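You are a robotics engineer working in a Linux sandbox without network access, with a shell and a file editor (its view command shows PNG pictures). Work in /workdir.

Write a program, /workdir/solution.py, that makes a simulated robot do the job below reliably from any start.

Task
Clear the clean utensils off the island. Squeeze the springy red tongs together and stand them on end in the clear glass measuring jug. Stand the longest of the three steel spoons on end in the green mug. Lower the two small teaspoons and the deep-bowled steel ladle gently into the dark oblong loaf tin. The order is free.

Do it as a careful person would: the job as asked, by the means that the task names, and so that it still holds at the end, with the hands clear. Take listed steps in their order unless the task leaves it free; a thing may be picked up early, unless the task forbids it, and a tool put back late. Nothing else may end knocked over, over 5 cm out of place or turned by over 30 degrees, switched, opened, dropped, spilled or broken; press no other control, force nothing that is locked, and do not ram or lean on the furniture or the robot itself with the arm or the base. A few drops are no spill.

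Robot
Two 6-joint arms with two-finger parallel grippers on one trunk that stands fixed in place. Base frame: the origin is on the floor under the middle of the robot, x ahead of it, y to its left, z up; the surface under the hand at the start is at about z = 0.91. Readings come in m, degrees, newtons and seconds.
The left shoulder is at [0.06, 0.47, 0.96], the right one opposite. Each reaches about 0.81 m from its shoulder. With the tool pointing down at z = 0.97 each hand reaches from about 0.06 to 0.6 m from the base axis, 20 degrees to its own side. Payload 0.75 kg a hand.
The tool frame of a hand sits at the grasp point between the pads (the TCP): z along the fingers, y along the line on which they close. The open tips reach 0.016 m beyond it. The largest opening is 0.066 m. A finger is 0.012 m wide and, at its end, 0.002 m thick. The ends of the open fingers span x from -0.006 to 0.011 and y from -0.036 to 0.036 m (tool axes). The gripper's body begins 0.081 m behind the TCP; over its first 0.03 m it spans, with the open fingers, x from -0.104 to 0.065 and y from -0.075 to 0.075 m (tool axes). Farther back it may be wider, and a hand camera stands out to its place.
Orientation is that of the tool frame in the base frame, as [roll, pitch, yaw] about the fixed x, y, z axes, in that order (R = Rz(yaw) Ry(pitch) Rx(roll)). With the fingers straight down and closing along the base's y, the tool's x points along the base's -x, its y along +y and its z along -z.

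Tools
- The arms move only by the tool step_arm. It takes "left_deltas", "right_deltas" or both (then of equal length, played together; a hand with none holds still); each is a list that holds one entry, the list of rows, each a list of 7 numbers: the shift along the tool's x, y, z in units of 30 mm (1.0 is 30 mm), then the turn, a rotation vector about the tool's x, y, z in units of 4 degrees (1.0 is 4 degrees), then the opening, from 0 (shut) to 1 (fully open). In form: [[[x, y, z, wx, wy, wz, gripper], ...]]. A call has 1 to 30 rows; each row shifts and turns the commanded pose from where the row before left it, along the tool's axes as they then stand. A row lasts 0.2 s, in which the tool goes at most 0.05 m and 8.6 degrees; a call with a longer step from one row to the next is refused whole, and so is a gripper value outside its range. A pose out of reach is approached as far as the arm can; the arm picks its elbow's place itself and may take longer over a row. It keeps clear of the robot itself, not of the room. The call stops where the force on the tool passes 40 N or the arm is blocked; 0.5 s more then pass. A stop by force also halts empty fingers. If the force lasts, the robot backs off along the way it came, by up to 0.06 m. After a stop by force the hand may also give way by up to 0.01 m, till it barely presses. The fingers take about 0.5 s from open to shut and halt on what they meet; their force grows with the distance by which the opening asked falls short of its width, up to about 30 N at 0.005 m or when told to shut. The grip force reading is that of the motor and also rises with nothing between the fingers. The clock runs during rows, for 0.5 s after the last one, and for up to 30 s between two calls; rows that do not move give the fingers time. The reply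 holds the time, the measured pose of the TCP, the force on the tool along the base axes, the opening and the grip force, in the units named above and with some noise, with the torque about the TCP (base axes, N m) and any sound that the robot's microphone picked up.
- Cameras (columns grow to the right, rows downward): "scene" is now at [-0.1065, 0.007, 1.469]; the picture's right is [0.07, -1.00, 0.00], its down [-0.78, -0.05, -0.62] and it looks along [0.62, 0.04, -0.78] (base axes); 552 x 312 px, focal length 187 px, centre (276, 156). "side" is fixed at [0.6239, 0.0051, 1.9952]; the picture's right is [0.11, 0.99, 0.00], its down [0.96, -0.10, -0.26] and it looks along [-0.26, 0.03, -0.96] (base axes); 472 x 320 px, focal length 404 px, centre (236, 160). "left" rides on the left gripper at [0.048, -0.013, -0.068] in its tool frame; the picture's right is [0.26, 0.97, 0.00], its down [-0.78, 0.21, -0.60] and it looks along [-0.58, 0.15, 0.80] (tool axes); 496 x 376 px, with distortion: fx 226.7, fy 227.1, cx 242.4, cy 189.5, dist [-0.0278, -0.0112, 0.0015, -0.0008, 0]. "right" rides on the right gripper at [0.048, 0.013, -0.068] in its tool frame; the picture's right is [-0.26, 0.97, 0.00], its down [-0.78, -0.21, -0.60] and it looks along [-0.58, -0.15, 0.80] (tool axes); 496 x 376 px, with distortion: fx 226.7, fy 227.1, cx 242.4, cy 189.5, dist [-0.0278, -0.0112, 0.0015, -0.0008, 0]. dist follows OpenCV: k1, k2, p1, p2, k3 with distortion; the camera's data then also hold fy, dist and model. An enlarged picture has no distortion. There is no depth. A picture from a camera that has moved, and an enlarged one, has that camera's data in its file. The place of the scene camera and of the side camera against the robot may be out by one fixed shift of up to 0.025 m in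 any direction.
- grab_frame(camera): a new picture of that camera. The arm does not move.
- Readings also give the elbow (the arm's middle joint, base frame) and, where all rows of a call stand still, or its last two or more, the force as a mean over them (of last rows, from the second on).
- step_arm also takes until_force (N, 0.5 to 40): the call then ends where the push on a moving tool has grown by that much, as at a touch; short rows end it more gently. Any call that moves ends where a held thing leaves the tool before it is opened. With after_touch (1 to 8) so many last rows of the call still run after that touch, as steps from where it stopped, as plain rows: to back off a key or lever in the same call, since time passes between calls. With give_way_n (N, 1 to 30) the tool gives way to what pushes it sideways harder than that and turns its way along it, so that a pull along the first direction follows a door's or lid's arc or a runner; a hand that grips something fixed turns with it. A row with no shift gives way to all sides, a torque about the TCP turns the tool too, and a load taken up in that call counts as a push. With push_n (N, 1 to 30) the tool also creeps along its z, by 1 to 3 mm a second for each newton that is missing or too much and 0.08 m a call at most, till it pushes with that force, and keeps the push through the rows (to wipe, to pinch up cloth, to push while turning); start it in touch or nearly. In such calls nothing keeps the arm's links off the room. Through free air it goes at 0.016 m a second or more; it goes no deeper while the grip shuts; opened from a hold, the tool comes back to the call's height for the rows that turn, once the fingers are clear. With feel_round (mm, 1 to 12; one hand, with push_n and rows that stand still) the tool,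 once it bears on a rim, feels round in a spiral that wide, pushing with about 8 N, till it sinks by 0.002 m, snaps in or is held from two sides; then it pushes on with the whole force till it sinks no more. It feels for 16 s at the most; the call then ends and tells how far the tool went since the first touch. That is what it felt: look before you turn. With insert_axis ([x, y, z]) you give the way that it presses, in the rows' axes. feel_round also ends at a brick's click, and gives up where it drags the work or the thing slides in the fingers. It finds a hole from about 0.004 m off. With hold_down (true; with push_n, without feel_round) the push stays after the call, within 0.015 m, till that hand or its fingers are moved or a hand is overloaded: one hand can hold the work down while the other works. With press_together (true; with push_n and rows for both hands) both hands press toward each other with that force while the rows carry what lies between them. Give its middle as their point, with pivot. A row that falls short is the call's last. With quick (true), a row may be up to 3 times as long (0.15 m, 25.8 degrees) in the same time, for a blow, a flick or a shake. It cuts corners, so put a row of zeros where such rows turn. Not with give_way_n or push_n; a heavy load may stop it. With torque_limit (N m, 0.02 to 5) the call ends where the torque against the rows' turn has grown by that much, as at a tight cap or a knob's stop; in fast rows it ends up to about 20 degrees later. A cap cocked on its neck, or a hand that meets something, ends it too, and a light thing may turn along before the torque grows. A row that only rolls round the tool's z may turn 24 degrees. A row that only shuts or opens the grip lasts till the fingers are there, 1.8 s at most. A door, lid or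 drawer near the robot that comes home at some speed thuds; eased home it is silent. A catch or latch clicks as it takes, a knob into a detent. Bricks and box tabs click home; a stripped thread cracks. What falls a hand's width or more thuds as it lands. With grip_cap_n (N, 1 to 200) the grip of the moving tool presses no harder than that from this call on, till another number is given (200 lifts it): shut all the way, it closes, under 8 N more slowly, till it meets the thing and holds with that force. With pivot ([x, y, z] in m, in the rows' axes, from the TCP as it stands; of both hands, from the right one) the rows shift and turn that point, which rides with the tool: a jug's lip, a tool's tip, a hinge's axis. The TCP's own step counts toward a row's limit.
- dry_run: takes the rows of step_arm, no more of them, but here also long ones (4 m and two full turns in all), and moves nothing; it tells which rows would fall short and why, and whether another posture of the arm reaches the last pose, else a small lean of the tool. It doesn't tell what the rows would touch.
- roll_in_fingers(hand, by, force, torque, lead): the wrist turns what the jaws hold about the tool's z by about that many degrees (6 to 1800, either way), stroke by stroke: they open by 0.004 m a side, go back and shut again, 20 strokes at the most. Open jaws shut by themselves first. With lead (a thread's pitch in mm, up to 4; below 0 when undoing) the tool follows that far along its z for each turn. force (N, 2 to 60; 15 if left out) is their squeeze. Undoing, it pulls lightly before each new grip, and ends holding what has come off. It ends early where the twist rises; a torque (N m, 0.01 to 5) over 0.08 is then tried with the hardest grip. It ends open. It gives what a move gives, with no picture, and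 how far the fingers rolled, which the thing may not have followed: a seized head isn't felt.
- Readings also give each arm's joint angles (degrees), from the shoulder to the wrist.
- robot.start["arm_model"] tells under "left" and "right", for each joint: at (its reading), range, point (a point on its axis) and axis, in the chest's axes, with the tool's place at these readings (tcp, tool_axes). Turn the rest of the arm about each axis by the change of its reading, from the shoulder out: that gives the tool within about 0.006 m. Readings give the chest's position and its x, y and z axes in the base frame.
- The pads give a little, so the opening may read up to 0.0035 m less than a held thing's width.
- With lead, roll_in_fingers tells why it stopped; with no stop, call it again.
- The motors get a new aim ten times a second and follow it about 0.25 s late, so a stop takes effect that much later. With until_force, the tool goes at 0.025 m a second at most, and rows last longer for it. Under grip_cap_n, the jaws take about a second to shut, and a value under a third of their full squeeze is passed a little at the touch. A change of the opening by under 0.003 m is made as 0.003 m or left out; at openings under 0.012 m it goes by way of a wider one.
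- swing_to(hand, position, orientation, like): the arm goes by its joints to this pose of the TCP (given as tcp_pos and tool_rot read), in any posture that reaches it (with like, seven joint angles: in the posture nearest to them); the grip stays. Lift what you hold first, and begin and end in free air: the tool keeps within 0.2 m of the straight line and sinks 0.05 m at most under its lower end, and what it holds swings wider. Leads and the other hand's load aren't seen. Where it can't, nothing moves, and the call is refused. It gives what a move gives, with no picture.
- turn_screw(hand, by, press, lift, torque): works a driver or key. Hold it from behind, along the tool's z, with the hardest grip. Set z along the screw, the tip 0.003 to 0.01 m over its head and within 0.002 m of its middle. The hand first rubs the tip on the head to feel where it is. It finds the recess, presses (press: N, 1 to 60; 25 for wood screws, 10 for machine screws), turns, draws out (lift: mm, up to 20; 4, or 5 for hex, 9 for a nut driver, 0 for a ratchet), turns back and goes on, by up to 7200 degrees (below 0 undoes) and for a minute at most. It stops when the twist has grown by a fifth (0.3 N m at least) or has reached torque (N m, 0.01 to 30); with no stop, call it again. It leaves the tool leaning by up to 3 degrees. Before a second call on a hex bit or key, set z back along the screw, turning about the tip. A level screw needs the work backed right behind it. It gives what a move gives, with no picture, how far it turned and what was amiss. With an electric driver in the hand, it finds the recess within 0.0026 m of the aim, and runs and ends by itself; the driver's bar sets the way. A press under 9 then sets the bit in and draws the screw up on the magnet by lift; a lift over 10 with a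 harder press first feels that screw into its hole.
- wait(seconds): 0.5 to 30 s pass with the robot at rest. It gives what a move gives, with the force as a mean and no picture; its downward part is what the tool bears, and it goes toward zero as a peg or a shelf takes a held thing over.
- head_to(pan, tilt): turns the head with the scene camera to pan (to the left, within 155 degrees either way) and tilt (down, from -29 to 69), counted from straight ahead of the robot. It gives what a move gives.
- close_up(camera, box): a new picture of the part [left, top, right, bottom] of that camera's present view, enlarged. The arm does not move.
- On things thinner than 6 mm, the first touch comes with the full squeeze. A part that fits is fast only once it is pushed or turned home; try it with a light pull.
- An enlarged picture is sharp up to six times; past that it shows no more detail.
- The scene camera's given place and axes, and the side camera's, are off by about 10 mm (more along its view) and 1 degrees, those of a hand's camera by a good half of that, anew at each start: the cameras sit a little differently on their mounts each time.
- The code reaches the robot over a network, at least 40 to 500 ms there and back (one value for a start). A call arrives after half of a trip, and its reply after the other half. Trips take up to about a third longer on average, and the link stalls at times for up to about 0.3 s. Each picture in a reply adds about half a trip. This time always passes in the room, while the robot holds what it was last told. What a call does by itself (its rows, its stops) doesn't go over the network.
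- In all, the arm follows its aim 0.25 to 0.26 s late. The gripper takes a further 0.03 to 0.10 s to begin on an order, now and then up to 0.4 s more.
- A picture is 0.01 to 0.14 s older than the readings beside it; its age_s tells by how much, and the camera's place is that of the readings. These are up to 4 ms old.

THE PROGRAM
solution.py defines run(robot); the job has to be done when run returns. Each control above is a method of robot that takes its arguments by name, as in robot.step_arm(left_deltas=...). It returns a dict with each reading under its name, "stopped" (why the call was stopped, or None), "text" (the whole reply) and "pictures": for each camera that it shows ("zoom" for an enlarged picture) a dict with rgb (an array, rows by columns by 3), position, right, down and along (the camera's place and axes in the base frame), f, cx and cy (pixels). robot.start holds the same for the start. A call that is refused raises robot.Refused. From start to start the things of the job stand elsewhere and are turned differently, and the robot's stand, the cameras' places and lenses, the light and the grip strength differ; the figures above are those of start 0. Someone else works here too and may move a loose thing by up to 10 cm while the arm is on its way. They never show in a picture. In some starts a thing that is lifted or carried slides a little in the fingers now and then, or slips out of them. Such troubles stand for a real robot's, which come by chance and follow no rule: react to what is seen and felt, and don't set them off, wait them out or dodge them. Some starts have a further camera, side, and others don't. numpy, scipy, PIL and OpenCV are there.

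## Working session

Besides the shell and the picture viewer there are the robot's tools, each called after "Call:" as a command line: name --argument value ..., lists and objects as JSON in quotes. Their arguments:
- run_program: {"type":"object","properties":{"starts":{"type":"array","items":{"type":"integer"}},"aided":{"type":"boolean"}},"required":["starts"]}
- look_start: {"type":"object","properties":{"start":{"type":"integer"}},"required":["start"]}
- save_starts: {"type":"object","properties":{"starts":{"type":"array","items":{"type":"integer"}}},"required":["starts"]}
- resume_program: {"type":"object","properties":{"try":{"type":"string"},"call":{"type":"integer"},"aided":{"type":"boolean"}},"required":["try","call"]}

Start 0 reads:
time_s: 0.0
left_tcp_pos: [0.3002, 0.4701, 1.1625]
left_tool_rot: [179.9, -0.4, -179.9]
left_wrist_force: [0.7, -0.5, 0.1]
left_wrist_torque: [-0.02, -0.02, 0.01]
left_width: 0.0659
left_grip_force: 0.0
left_joint angles: [0.1, -19.0, 0.0, 89.7, -0.1, 109.8, 0.1]
left_elbow: [0.0191, 0.4699, 1.2631]
right_tcp_pos: [0.2875, -0.2067, 1.1675]
right_tool_rot: [-179.6, -0.4, -179.9]
right_wrist_force: [0.7, -0.1, 0.3]
right_wrist_torque: [0.04, -0.02, 0.01]
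right_width: 0.0659
right_grip_force: 0.1
right_joint angles: [49.1, 2.2, 0.0, 66.4, 0.1, 112.0, 49.0]
right_elbow: [0.1061, -0.416, 1.2579]
chest position: [-0.0, 0.0003, 0.9602]
chest axes: [[1.0, -0.0002, 0.0], [0.0002, 1.0, 0.0], [0.0, 0.0, 1.0]]
head pan, tilt: [4.0, 51.3]
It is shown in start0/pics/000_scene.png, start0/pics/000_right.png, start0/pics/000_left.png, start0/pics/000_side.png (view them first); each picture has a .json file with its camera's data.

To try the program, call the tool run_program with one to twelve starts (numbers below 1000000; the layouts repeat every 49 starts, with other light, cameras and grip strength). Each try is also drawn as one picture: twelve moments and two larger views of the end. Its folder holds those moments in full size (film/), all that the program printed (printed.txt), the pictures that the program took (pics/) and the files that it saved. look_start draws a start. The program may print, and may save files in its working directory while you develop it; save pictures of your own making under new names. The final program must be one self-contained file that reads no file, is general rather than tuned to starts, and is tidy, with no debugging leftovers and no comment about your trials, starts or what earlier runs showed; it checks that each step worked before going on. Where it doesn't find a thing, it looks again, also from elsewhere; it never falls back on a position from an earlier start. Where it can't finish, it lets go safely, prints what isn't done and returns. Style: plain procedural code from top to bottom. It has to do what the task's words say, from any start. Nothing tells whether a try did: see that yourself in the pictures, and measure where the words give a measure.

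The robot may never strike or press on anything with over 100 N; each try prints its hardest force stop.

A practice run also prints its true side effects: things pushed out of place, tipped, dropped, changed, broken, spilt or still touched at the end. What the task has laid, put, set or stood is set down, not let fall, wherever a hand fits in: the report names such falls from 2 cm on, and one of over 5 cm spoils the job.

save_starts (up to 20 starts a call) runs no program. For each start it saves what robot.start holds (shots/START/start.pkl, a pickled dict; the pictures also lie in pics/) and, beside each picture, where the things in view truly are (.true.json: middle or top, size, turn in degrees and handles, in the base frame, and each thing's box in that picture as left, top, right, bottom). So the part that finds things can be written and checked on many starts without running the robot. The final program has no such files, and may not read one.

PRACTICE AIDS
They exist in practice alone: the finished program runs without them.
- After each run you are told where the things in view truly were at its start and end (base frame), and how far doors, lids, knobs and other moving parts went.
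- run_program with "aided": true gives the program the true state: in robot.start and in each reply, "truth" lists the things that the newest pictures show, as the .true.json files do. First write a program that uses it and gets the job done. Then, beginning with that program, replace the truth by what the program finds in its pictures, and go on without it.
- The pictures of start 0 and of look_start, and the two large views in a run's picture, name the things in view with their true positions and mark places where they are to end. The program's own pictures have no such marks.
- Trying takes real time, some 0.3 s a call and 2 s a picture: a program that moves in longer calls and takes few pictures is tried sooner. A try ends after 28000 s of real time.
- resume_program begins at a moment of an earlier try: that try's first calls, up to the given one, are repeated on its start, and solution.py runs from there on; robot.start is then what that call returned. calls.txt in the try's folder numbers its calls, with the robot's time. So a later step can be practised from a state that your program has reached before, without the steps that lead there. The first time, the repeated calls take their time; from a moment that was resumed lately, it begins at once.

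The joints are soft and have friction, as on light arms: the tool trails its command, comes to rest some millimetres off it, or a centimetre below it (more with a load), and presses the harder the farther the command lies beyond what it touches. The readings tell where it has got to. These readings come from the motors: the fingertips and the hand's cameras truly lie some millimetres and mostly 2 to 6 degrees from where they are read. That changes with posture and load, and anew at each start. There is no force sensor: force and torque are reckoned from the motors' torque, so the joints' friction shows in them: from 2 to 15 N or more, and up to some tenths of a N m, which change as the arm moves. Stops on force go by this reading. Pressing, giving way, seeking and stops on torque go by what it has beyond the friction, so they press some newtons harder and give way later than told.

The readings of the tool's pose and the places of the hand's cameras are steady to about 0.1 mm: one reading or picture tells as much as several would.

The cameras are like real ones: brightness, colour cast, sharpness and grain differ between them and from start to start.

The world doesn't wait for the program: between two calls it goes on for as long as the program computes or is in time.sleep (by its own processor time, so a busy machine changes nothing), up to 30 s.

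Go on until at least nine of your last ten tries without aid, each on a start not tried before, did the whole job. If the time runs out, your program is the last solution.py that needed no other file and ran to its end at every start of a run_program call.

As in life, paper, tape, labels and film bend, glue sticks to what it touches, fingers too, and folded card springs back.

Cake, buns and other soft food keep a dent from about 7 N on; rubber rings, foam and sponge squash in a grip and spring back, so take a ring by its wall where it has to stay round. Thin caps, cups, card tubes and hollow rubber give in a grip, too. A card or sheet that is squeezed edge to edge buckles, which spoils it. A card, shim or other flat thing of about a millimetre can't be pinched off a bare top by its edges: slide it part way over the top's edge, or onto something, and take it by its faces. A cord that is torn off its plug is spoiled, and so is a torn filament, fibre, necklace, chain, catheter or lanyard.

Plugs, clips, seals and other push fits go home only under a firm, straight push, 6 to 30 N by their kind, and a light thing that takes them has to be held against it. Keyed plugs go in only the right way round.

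```bash
cd /workdir && ls -laR . | head -50 && cat start0/pics/*.json && nproc && free -g && python3 -c "import sys,numpy,scipy,cv2,PIL;print(sys.version,numpy.__version__,scipy.__version__,cv2.__version__,PIL.__version__)"
```

```text
.:
total 16
drwxr-xr-x  4 agent agent 4096 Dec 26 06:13 .
drwxr-xr-x 22 root  root  4096 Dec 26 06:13 ..
drwxr-xr-x  2 agent agent 4096 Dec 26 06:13 pics
drwxr-xr-x  3 agent agent 4096 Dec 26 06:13 start0

./pics:
total 8
drwxr-xr-x 2 agent agent 4096 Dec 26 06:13 .
drwxr-xr-x 4 agent agent 4096 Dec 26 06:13 ..

./start0:
total 12
drwxr-xr-x 3 agent agent 4096 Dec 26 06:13 .
drwxr-xr-x 4 agent agent 4096 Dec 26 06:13 ..
drwxr-xr-x 2 agent agent 4096 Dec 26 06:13 pics

./start0/pics:
total 1068
drwxr-xr-x 2 agent agent   4096 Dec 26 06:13 .
drwxr-xr-x 3 agent agent   4096 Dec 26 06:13 ..
-rw-r--r-- 1 agent agent    277 Jan  1  1970 000_left.json
-rw-r--r-- 1 agent agent 264137 Jan  1  1970 000_left.png
-rw-r--r-- 1 agent agent    280 Jan  1  1970 000_right.json
-rw-r--r-- 1 agent agent 272616 Jan  1  1970 000_right.png
-rw-r--r-- 1 agent agent    196 Jan  1  1970 000_scene.json
-rw-r--r-- 1 agent agent 290385 Jan  1  1970 000_scene.png
-rw-r--r-- 1 agent agent    195 Jan  1  1970 000_side.json
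-rw-r--r-- 1 agent agent 237347 Jan  1  1970 000_side.png
{"position": [0.2527, 0.4576, 1.2315], "right": [-0.2579, 0.9661, 0.0032], "down": [0.7795, 0.206, 0.5916], "along": [0.5709, 0.1551, -0.8063], "f": 226.7, "cx": 242.4, "cy": 189.5, "fy": 227.1, "dist": [-0.0278, -0.0112, 0.0015, -0.0008, 0], "model": "radial", "age_s": 0.109}{"position": [0.2403, -0.193, 1.2352], "right": [0.2537, 0.9672, -0.0088], "down": [0.7804, -0.1993, 0.5926], "along": [0.5714, -0.1573, -0.8054], "f": 226.7, "cx": 242.4, "cy": 189.5, "fy": 227.1, "dist": [-0.0278, -0.0112, 0.0015, -0.0008, 0], "model": "radial", "age_s": 0.095}{"position": [-0.1065, 0.007, 1.469], "right": [0.069, -0.9976, 0.0], "down": [-0.7789, -0.0539, -0.6248], "along": [0.6233, 0.0431, -0.7808], "f": 187.4, "cx": 276.0, "cy": 156.0, "age_s": 0.115}{"position": [0.6239, 0.0051, 1.9952], "right": [0.1059, 0.9944, 0.0], "down": [0.959, -0.1021, -0.2643], "along": [-0.2629, 0.028, -0.9644], "f": 403.8, "cx": 236.0, "cy": 160.0, "age_s": 0.091}2
               total        used        free      shared  buff/cache   available
Mem:               3           0           3           0           0           3
Swap:              0           0           0
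3.13.15 (main, Aug  5 2026, 12:25:43) [GCC 15.3.0] 2.3.5 1.16.1 4.12.0 12.3.0
```

View /workdir/start0/pics/000_scene.png

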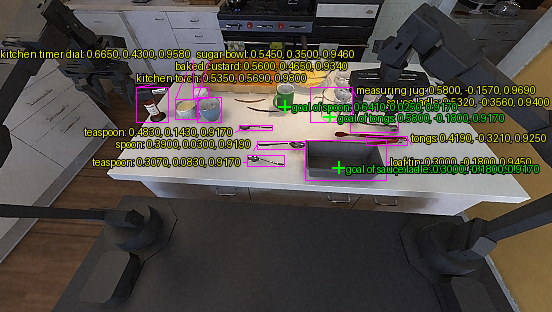

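View /workdir/start0/pics/000_right.png

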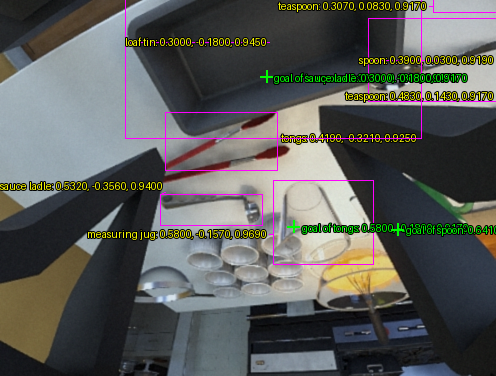

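View /workdir/start0/pics/000_left.png

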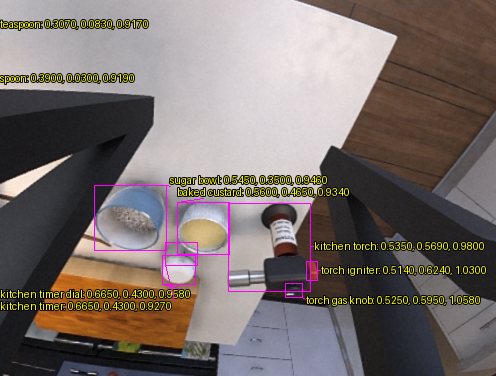

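View /workdir/start0/pics/000_side.png

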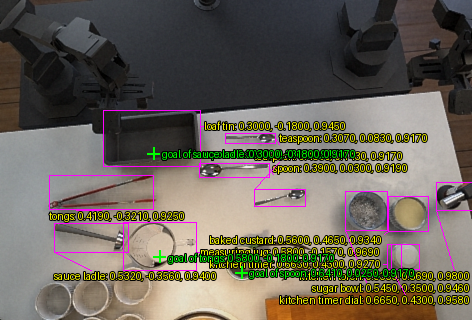

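Call:
save_starts --starts '[0,1,2,3,4,5,6,7,8,9,10,11,12,13,14,15,16,17,18,19]'

```text
shots/0: start.pkl, pics/000_scene.true.json, pics/000_right.true.json, pics/000_left.true.json, pics/000_side.true.json
shots/1: start.pkl, pics/000_scene.true.json, pics/000_right.true.json, pics/000_left.true.json, pics/000_side.true.json
shots/2: start.pkl, pics/000_scene.true.json, pics/000_right.true.json, pics/000_left.true.json, pics/000_side.true.json
shots/3: start.pkl, pics/000_scene.true.json, pics/000_right.true.json, pics/000_left.true.json, pics/000_side.true.json
shots/4: start.pkl, pics/000_scene.true.json, pics/000_right.true.json, pics/000_left.true.json, pics/000_side.true.json
shots/5: start.pkl, pics/000_scene.true.json, pics/000_right.true.json, pics/000_left.true.json, pics/000_side.true.json
shots/6: start.pkl, pics/000_scene.true.json, pics/000_right.true.json, pics/000_left.true.json, pics/000_side.true.json
shots/7: start.pkl, pics/000_scene.true.json, pics/000_right.true.json, pics/000_left.true.json, pics/000_side.true.json
shots/8: start.pkl, pics/000_scene.true.json, pics/000_right.true.json, pics/000_left.true.json, pics/000_side.true.json
shots/9: start.pkl, pics/000_scene.true.json, pics/000_right.true.json, pics/000_left.true.json, pics/000_side.true.json
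shots/10: start.pkl, pics/000_scene.true.json, pics/000_right.true.json, pics/000_left.true.json, pics/000_side.true.json
shots/11: start.pkl, pics/000_scene.true.json, pics/000_right.true.json, pics/000_left.true.json, pics/000_side.true.json
shots/12: start.pkl, pics/000_scene.true.json, pics/000_right.true.json, pics/000_left.true.json, pics/000_side.true.json
shots/13: start.pkl, pics/000_scene.true.json, pics/000_right.true.json, pics/000_left.true.json, pics/000_side.true.json
shots/14: start.pkl, pics/000_scene.true.json, pics/000_right.true.json, pics/000_left.true.json, pics/000_side.true.json
shots/15: start.pkl, pics/000_scene.true.json, pics/000_right.true.json, pics/000_left.true.json, pics/000_side.true.json
shots/16: start.pkl, pics/000_scene.true.json, pics/000_right.true.json, pics/000_left.true.json, pics/000_side.true.json
shots/17: start.pkl, pics/000_scene.true.json, pics/000_right.true.json, pics/000_left.true.json, pics/000_side.true.json
shots/18: start.pkl, pics/000_scene.true.json, pics/000_right.true.json, pics/000_left.true.json, pics/000_side.true.json
shots/19: start.pkl, pics/000_scene.true.json, pics/000_right.true.json, pics/000_left.true.json, pics/000_side.true.json
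```

```bash
cd /workdir && ls -la shots/0 shots/0/pics && cat shots/0/pics/000_scene.true.json && echo && cat shots/0/pics/000_side.true.json && python3 -c "
import pickle
s=pickle.load(open('shots/0/start.pkl','rb'))
for k,v in s.items():
    if k=='pictures':
        for c,p in v.items(): print(c,{a:(b if a!='rgb' else b.shape) for a,b in p.items()})
    else: print(k,':',v)
"
```

```text
shots/0:
total 2060
drwxr-xr-x  3 agent agent    4096 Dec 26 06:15 .
drwxr-xr-x 22 agent agent    4096 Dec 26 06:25 ..
drwxr-xr-x  2 agent agent    4096 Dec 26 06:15 pics
-rw-r--r--  1 agent agent 2094084 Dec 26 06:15 start.pkl

shots/0/pics:
total 1060
drwxr-xr-x 2 agent agent   4096 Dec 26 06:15 .
drwxr-xr-x 3 agent agent   4096 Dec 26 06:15 ..
-rw-r--r-- 1 agent agent    277 Jan  1  1970 000_left.json
-rw-r--r-- 1 agent agent 259532 Jan  1  1970 000_left.png
-rw-r--r-- 1 agent agent   2783 Jan  1  1970 000_left.true.json
-rw-r--r-- 1 agent agent    280 Jan  1  1970 000_right.json
-rw-r--r-- 1 agent agent 269502 Jan  1  1970 000_right.png
-rw-r--r-- 1 agent agent   2728 Jan  1  1970 000_right.true.json
-rw-r--r-- 1 agent agent    196 Jan  1  1970 000_scene.json
-rw-r--r-- 1 agent agent 283463 Jan  1  1970 000_scene.png
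-rw-r--r-- 1 agent agent   2841 Jan  1  1970 000_scene.true.json
-rw-r--r-- 1 agent agent    195 Jan  1  1970 000_side.json
-rw-r--r-- 1 agent agent 222773 Jan  1  1970 000_side.png
-rw-r--r-- 1 agent agent   2874 Jan  1  1970 000_side.true.json
{"time_s": 0.0, "things": [{"name": "tongs", "centre": [0.419, -0.321, 0.925], "size": [0.269, 0.045, 0.03], "yaw": 94.0, "tilt": 0, "foot_top_z": [0.91, 0.94], "handles": [[0.436, -0.352, 0.925]], "box": [366, 136, 407, 145]}, {"name": "measuring jug", "top": [0.58, -0.18, 0.917], "size": [0.055, 0.055], "yaw": -90.0}, {"name": "spoon", "centre": [0.39, 0.03, 0.919], "size": [0.189, 0.039, 0.018], "yaw": -90.0, "tilt": 0, "foot_top_z": [0.91, 0.928], "handles": [[0.39, 0.056, 0.918]], "box": [257, 141, 305, 149]}, {"name": "mug", "top": [0.641, 0.025, 0.917], "size": [0.051, 0.051], "yaw": 138.0}, {"name": "teaspoon", "centre": [0.483, 0.143, 0.917], "size": [0.14, 0.029, 0.014], "yaw": 97.0, "tilt": 0, "foot_top_z": [0.91, 0.924], "handles": [[0.486, 0.124, 0.917]], "box": [239, 125, 272, 130]}, {"name": "loaf tin", "centre": [0.3, -0.18, 0.945], "size": [0.25, 0.13, 0.07], "yaw": -90.0, "tilt": 0, "foot_top_z": [0.91, 0.98], "box": [305, 140, 386, 180]}, {"name": "teaspoon", "centre": [0.307, 0.083, 0.917], "size": [0.14, 0.029, 0.014], "yaw": 82.0, "tilt": 0, "foot_top_z": [0.91, 0.924], "handles": [[0.305, 0.064, 0.917]], "box": [247, 155, 284, 166]}, {"name": "sauce ladle", "centre": [0.532, -0.356, 0.94], "size": [0.201, 0.056, 0.059], "yaw": 72.0, "tilt": 0, "foot_top_z": [0.91, 0.969], "handles": [[0.519, -0.392, 0.929]], "box": [350, 110, 398, 132]}, {"name": "torch gas knob", "centre": [0.525, 0.595, 1.058], "handles": [[0.525, 0.595, 1.06]], "moves": "turns", "axis": [0.0, 0.0, 1.0], "pivot": [0.525, 0.595, 1.05], "now":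 0.0, "shut_open": [0.0, 90.0]}, {"name": "torch igniter", "centre": [0.514, 0.624, 1.03], "moves": "slides", "axis": [0.34, -0.94, 0.0], "now": -0.0, "shut_open": [0.0, 0.005]}, {"name": "kitchen torch", "centre": [0.535, 0.569, 0.98], "size": [0.123, 0.067, 0.14], "yaw": -70.0, "tilt": 0, "foot_top_z": [0.91, 1.05], "handles": [[0.525, 0.595, 0.97]], "box": [136, 87, 168, 122]}, {"name": "baked custard", "centre": [0.56, 0.465, 0.934], "size": [0.088, 0.088, 0.049], "yaw": -60.0, "tilt": 0, "foot_top_z": [0.91, 0.959], "box": [175, 99, 198, 119]}, {"name": "measuring jug", "centre": [0.58, -0.157, 0.969], "size": [0.155, 0.109, 0.118], "yaw": -90.0, "tilt": 0, "foot_top_z": [0.91, 1.028], "handles": [[0.58, -0.091, 0.98]], "box": [310, 87, 352, 122]}, {"name": "sugar bowl", "centre": [0.545, 0.35, 0.946], "size": [0.096, 0.094, 0.072], "yaw": -90.0, "tilt": 0, "foot_top_z": [0.91, 0.982], "box": [197, 97, 221, 122]}, {"name": "kitchen timer dial", "centre": [0.665, 0.43, 0.958], "moves": "turns", "axis": [0.0, 0.0, -1.0], "pivot": [0.665, 0.43, 0.949], "now": 0.0, "shut_open": [0.0, 355.0], "box": [193, 87, 208, 98]}, {"name": "kitchen timer", "centre": [0.665, 0.43, 0.927], "size": [0.062, 0.062, 0.034], "yaw": -100.0, "tilt": 0, "foot_top_z": [0.91, 0.944]}]}
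{"time_s": 0.0, "things": [{"name": "tongs", "centre": [0.419, -0.321, 0.925], "size": [0.269, 0.045, 0.03], "yaw": 94.0, "tilt": 0, "foot_top_z": [0.91, 0.94], "handles": [[0.436, -0.352, 0.925]], "box": [49, 175, 153, 209]}, {"name": "measuring jug", "top": [0.58, -0.18, 0.917], "size": [0.055, 0.055], "yaw": -90.0}, {"name": "spoon", "centre": [0.39, 0.03, 0.919], "size": [0.189, 0.039, 0.018], "yaw": -90.0, "tilt": 0, "foot_top_z": [0.91, 0.928], "handles": [[0.39, 0.056, 0.918]], "box": [199, 163, 269, 177]}, {"name": "mug", "top": [0.641, 0.025, 0.917], "size": [0.051, 0.051], "yaw": 138.0}, {"name": "teaspoon", "centre": [0.483, 0.143, 0.917], "size": [0.14, 0.029, 0.014], "yaw": 97.0, "tilt": 0, "foot_top_z": [0.91, 0.924], "handles": [[0.486, 0.124, 0.917]], "box": [254, 189, 305, 206]}, {"name": "loaf tin", "centre": [0.3, -0.18, 0.945], "size": [0.25, 0.13, 0.07], "yaw": -90.0, "tilt": 0, "foot_top_z": [0.91, 0.98], "box": [103, 110, 200, 166]}, {"name": "teaspoon", "centre": [0.307, 0.083, 0.917], "size": [0.14, 0.029, 0.014], "yaw": 82.0, "tilt": 0, "foot_top_z": [0.91, 0.924], "handles": [[0.305, 0.064, 0.917]], "box": [225, 133, 275, 143]}, {"name": "sauce ladle", "centre": [0.532, -0.356, 0.94], "size": [0.201, 0.056, 0.059], "yaw": 72.0, "tilt": 0, "foot_top_z": [0.91, 0.969], "handles": [[0.519, -0.392, 0.929]], "box": [54, 223, 128, 252]}, {"name": "torch gas knob", "centre": [0.525, 0.595, 1.058], "handles": [[0.525, 0.595, 1.06]], "moves": "turns", "axis": [0.0, 0.0, 1.0], "pivot": [0.525, 0.595, 1.05], "now": 0.0, "shut_open": [0.0, 90.0]}, {"name": "torch igniter", "centre": [0.514, 0.624, 1.03], "moves": "slides", "axis": [0.34, -0.94, 0.0], "now": -0.0, "shut_open": [0.0, 0.005]}, {"name": "kitchen torch", "centre": [0.535, 0.569, 0.98], "size":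 [0.123, 0.067, 0.14], "yaw": -70.0, "tilt": 0, "foot_top_z": [0.91, 1.05], "handles": [[0.525, 0.595, 0.97]], "box": [436, 182, 472, 210]}, {"name": "baked custard", "centre": [0.56, 0.465, 0.934], "size": [0.088, 0.088, 0.049], "yaw": -60.0, "tilt": 0, "foot_top_z": [0.91, 0.959], "box": [388, 196, 428, 231]}, {"name": "measuring jug", "centre": [0.58, -0.157, 0.969], "size": [0.155, 0.109, 0.118], "yaw": -90.0, "tilt": 0, "foot_top_z": [0.91, 1.028], "handles": [[0.58, -0.091, 0.98]], "box": [123, 222, 196, 270]}, {"name": "sugar bowl", "centre": [0.545, 0.35, 0.946], "size": [0.096, 0.094, 0.072], "yaw": -90.0, "tilt": 0, "foot_top_z": [0.91, 0.982], "box": [345, 191, 387, 230]}, {"name": "kitchen timer dial", "centre": [0.665, 0.43, 0.958], "moves": "turns", "axis": [0.0, 0.0, -1.0], "pivot": [0.665, 0.43, 0.949], "now": 0.0, "shut_open": [0.0, 355.0], "box": [391, 244, 419, 269]}, {"name": "kitchen timer", "centre": [0.665, 0.43, 0.927], "size": [0.062, 0.062, 0.034], "yaw": -100.0, "tilt": 0, "foot_top_z": [0.91, 0.944], "box": [387, 244, 401, 269]}]}stopped : None
text : time_s: 0.0
left_tcp_pos: [0.3002, 0.4701, 1.1625]
left_tool_rot: [179.9, -0.4, -179.9]
left_wrist_force: [0.7, -0.5, 0.1]
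left_wrist_torque: [-0.02, -0.02, 0.01]
left_width: 0.0659
left_grip_force: 0.0
left_joint angles: [0.1, -19.0, 0.0, 89.7, -0.1, 109.8, 0.1]
left_elbow: [0.0191, 0.4699, 1.2631]
right_tcp_pos: [0.2875, -0.2067, 1.1675]
right_tool_rot: [-179.6, -0.4, -179.9]
right_wrist_force: [0.7, -0.1, 0.3]
right_wrist_torque: [0.04, -0.02, 0.01]
right_width: 0.0659
right_grip_force: 0.1
right_joint angles: [49.1, 2.2, 0.0, 66.4, 0.1, 112.0, 49.0]
right_elbow: [0.1061, -0.416, 1.2579]
chest position: [-0.0, 0.0003, 0.9602]
chest axes: [[1.0, -0.0002, 0.0], [0.0002, 1.0, 0.0], [0.0, 0.0, 1.0]]
head pan, tilt: [4.0, 51.3]
time_s : 0.0
left_tcp_pos : [0.3002, 0.4701, 1.1625]
left_tool_rot : [179.9, -0.4, -179.9]
left_wrist_force : [0.7, -0.5, 0.1]
left_wrist_torque : [-0.02, -0.02, 0.01]
left_width : 0.0659
left_grip_force : 0.0
left_joint angles : [0.1, -19.0, 0.0, 89.7, -0.1, 109.8, 0.1]
left_elbow : [0.0191, 0.4699, 1.2631]
right_tcp_pos : [0.2875, -0.2067, 1.1675]
right_tool_rot : [-179.6, -0.4, -179.9]
right_wrist_force : [0.7, -0.1, 0.3]
right_wrist_torque : [0.04, -0.02, 0.01]
right_width : 0.0659
right_grip_force : 0.1
right_joint angles : [49.1, 2.2, 0.0, 66.4, 0.1, 112.0, 49.0]
right_elbow : [0.1061, -0.416, 1.2579]
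chest position : [-0.0, 0.0003, 0.9602]
chest axes : [[1.0, -0.0002, 0.0], [0.0002, 1.0, 0.0], [0.0, 0.0, 1.0]]
head pan, tilt : [4.0, 51.3]
scene {'position': array([-0.1065,  0.007 ,  1.469 ]), 'right': array([ 0.069 , -0.9976,  0.    ]), 'down': array([-0.7789, -0.0539, -0.6248]), 'along': array([ 0.6233,  0.0431, -0.7808]), 'f': 187.4, 'cx': 276.0, 'cy': 156.0, 'age_s': 0.115, 'rgb': (312, 552, 3)}
right {'position': array([ 0.2403, -0.193 ,  1.2352]), 'right': array([ 0.2537,  0.9672, -0.0088]), 'down': array([ 0.7804, -0.1993,  0.5926]), 'along': array([ 0.5714, -0.1573, -0.8054]), 'f': 226.7, 'cx': 242.4, 'cy': 189.5, 'fy': 227.1, 'dist': array([-0.0278, -0.0112,  0.0015, -0.0008,  0.    ]), 'model': 'radial', 'age_s': 0.095, 'rgb': (376, 496, 3)}
left {'position': array([0.2527, 0.4576, 1.2315]), 'right': array([-0.2579,  0.9661,  0.0032]), 'down': array([0.7795, 0.206 , 0.5916]), 'along': array([ 0.5709,  0.1551, -0.8063]), 'f': 226.7, 'cx': 242.4, 'cy': 189.5, 'fy': 227.1, 'dist': array([-0.0278, -0.0112,  0.0015, -0.0008,  0.    ]), 'model': 'radial', 'age_s': 0.109, 'rgb': (376, 496, 3)}
side {'position': array([0.6239, 0.0051, 1.9952]), 'right': array([0.1059, 0.9944, 0.    ]), 'down': array([ 0.959 , -0.1021, -0.2643]), 'along': array([-0.2629,  0.028 , -0.9644]), 'f': 403.8, 'cx': 236.0, 'cy': 160.0, 'age_s': 0.091, 'rgb': (320, 472, 3)}
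arm_model : {'left': {'at': [0.06, -19.02, 0.0, 89.69, -0.12, 109.78, 0.1], 'range': [[-175.0, 175.0], [-104.0, 70.0], [0.0, 0.0], [2.0, 178.0], [-175.0, 175.0], [-105.0, 126.0], [-175.0, 175.0]], 'point': [[0.06, 0.47, -0.0481], [0.06, 0.47, 0.0], [0.06, 0.47, 0.0], [0.0185, 0.47, 0.303], [0.2073, 0.4698, 0.3692], [0.3016, 0.4697, 0.4023], [0.3008, 0.47, 0.2976]], 'axis': [[0.0, 0.0, -1.0], [0.0011, 1.0, 0.0], [0.0, 0.0, 0.0], [0.0011, 1.0, 0.0], [-0.9436, 0.001, -0.331], [0.0004, 1.0, 0.002], [0.008, -0.002, 1.0]], 'slides': [False, False, False, False, False, False, False], 'tcp': [0.3001, 0.4701, 0.2026], 'tool_axes': [[-1.0, -0.0023, 0.0072], [-0.0023, 1.0, 0.002], [-0.0072, 0.002, -1.0]]}, 'right': {'at': [49.12, 2.17, 0.0, 66.37, 0.11, 112.03, 48.96], 'range': [[-175.0, 175.0], [-104.0, 70.0], [0.0, 0.0], [2.0, 178.0], [-175.0, 175.0], [-105.0, 126.0], [-175.0, 175.0]], 'point': [[0.06, -0.47, -0.048], [0.06, -0.47, 0.0], [0.06, -0.47, 0.0], [0.1064, -0.4164, 0.2975], [0.2282, -0.2757, 0.3707], [0.2891, -0.2053, 0.4073], [0.2883, -0.206, 0.3025]], 'axis': [[0.0, 0.0, 1.0], [-0.7561, 0.6544, 0.0], [0.0, 0.0, 0.0], [-0.7561, 0.6544, 0.0], [0.6091, 0.7037, 0.3658], [-0.7566, 0.6539, 0.0017], [-0.0078, -0.0064, -0.9999]], 'slides': [False, False, False, False, False, False, False], 'tcp': [0.2876, -0.2066, 0.2075], 'tool_axes': [[-1.0, -0.0027, 0.0071], [-0.0028, 1.0, -0.0064], [-0.0071, -0.0064, -1.0]]}}
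```

Call:
save_starts --starts '[20,21,22,23,24,25,26,27,28,29,30,31,32,33,34,35,36,37,38,39]'

```text
shots/20: start.pkl, pics/000_scene.true.json, pics/000_right.true.json, pics/000_left.true.json, pics/000_side.true.json
shots/21: start.pkl, pics/000_scene.true.json, pics/000_right.true.json, pics/000_left.true.json, pics/000_side.true.json
shots/22: start.pkl, pics/000_scene.true.json, pics/000_right.true.json, pics/000_left.true.json, pics/000_side.true.json
shots/23: start.pkl, pics/000_scene.true.json, pics/000_right.true.json, pics/000_left.true.json, pics/000_side.true.json
shots/24: start.pkl, pics/000_scene.true.json, pics/000_right.true.json, pics/000_left.true.json, pics/000_side.true.json
shots/25: start.pkl, pics/000_scene.true.json, pics/000_right.true.json, pics/000_left.true.json, pics/000_side.true.json
shots/26: start.pkl, pics/000_scene.true.json, pics/000_right.true.json, pics/000_left.true.json, pics/000_side.true.json
shots/27: start.pkl, pics/000_scene.true.json, pics/000_right.true.json, pics/000_left.true.json, pics/000_side.true.json
shots/28: start.pkl, pics/000_scene.true.json, pics/000_right.true.json, pics/000_left.true.json, pics/000_side.true.json
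shots/29: start.pkl, pics/000_scene.true.json, pics/000_right.true.json, pics/000_left.true.json, pics/000_side.true.json
shots/30: start.pkl, pics/000_scene.true.json, pics/000_right.true.json, pics/000_left.true.json, pics/000_side.true.json
shots/31: start.pkl, pics/000_scene.true.json, pics/000_right.true.json, pics/000_left.true.json, pics/000_side.true.json
shots/32: start.pkl, pics/000_scene.true.json, pics/000_right.true.json, pics/000_left.true.json, pics/000_side.true.json
shots/33: start.pkl, pics/000_scene.true.json, pics/000_right.true.json, pics/000_left.true.json, pics/000_side.true.json
shots/34: start.pkl, pics/000_scene.true.json, pics/000_right.true.json, pics/000_left.true.json, pics/000_side.true.json
shots/35: start.pkl, pics/000_scene.true.json, pics/000_right.true.json, pics/000_left.true.json, pics/000_side.true.json
shots/36: start.pkl, pics/000_scene.true.json, pics/000_right.true.json, pics/000_left.true.json, pics/000_side.true.json
shots/37: start.pkl, pics/000_scene.true.json, pics/000_right.true.json, pics/000_left.true.json, pics/000_side.true.json
shots/38: start.pkl, pics/000_scene.true.json, pics/000_right.true.json, pics/000_left.true.json, pics/000_side.true.json
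shots/39: start.pkl, pics/000_scene.true.json, pics/000_right.true.json, pics/000_left.true.json, pics/000_side.true.json
```

Call:
save_starts --starts '[40,41,42,43,44,45,46,47,48,49,50,51,52,53,54,55,56,57,58,59]'

```text
shots/40: start.pkl, pics/000_scene.true.json, pics/000_right.true.json, pics/000_left.true.json, pics/000_side.true.json
shots/41: start.pkl, pics/000_scene.true.json, pics/000_right.true.json, pics/000_left.true.json, pics/000_side.true.json
shots/42: start.pkl, pics/000_scene.true.json, pics/000_right.true.json, pics/000_left.true.json, pics/000_side.true.json
shots/43: start.pkl, pics/000_scene.true.json, pics/000_right.true.json, pics/000_left.true.json, pics/000_side.true.json
shots/44: start.pkl, pics/000_scene.true.json, pics/000_right.true.json, pics/000_left.true.json, pics/000_side.true.json
shots/45: start.pkl, pics/000_scene.true.json, pics/000_right.true.json, pics/000_left.true.json, pics/000_side.true.json
shots/46: start.pkl, pics/000_scene.true.json, pics/000_right.true.json, pics/000_left.true.json, pics/000_side.true.json
shots/47: start.pkl, pics/000_scene.true.json, pics/000_right.true.json, pics/000_left.true.json, pics/000_side.true.json
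shots/48: start.pkl, pics/000_scene.true.json, pics/000_right.true.json, pics/000_left.true.json, pics/000_side.true.json
shots/49: start.pkl, pics/000_scene.true.json, pics/000_right.true.json, pics/000_left.true.json, pics/000_side.true.json
shots/50: start.pkl, pics/000_scene.true.json, pics/000_right.true.json, pics/000_left.true.json, pics/000_side.true.json
shots/51: start.pkl, pics/000_scene.true.json, pics/000_right.true.json, pics/000_left.true.json, pics/000_side.true.json
shots/52: start.pkl, pics/000_scene.true.json, pics/000_right.true.json, pics/000_left.true.json, pics/000_side.true.json
shots/53: start.pkl, pics/000_scene.true.json, pics/000_right.true.json, pics/000_left.true.json, pics/000_side.true.json
shots/54: start.pkl, pics/000_scene.true.json, pics/000_right.true.json, pics/000_left.true.json, pics/000_side.true.json
shots/55: start.pkl, pics/000_scene.true.json, pics/000_right.true.json, pics/000_left.true.json, pics/000_side.true.json
shots/56: start.pkl, pics/000_scene.true.json, pics/000_right.true.json, pics/000_left.true.json, pics/000_side.true.json
shots/57: start.pkl, pics/000_scene.true.json, pics/000_right.true.json, pics/000_left.true.json, pics/000_side.true.json
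shots/58: start.pkl, pics/000_scene.true.json, pics/000_right.true.json, pics/000_left.true.json, pics/000_side.true.json
shots/59: start.pkl, pics/000_scene.true.json, pics/000_right.true.json, pics/000_left.true.json, pics/000_side.true.json
```

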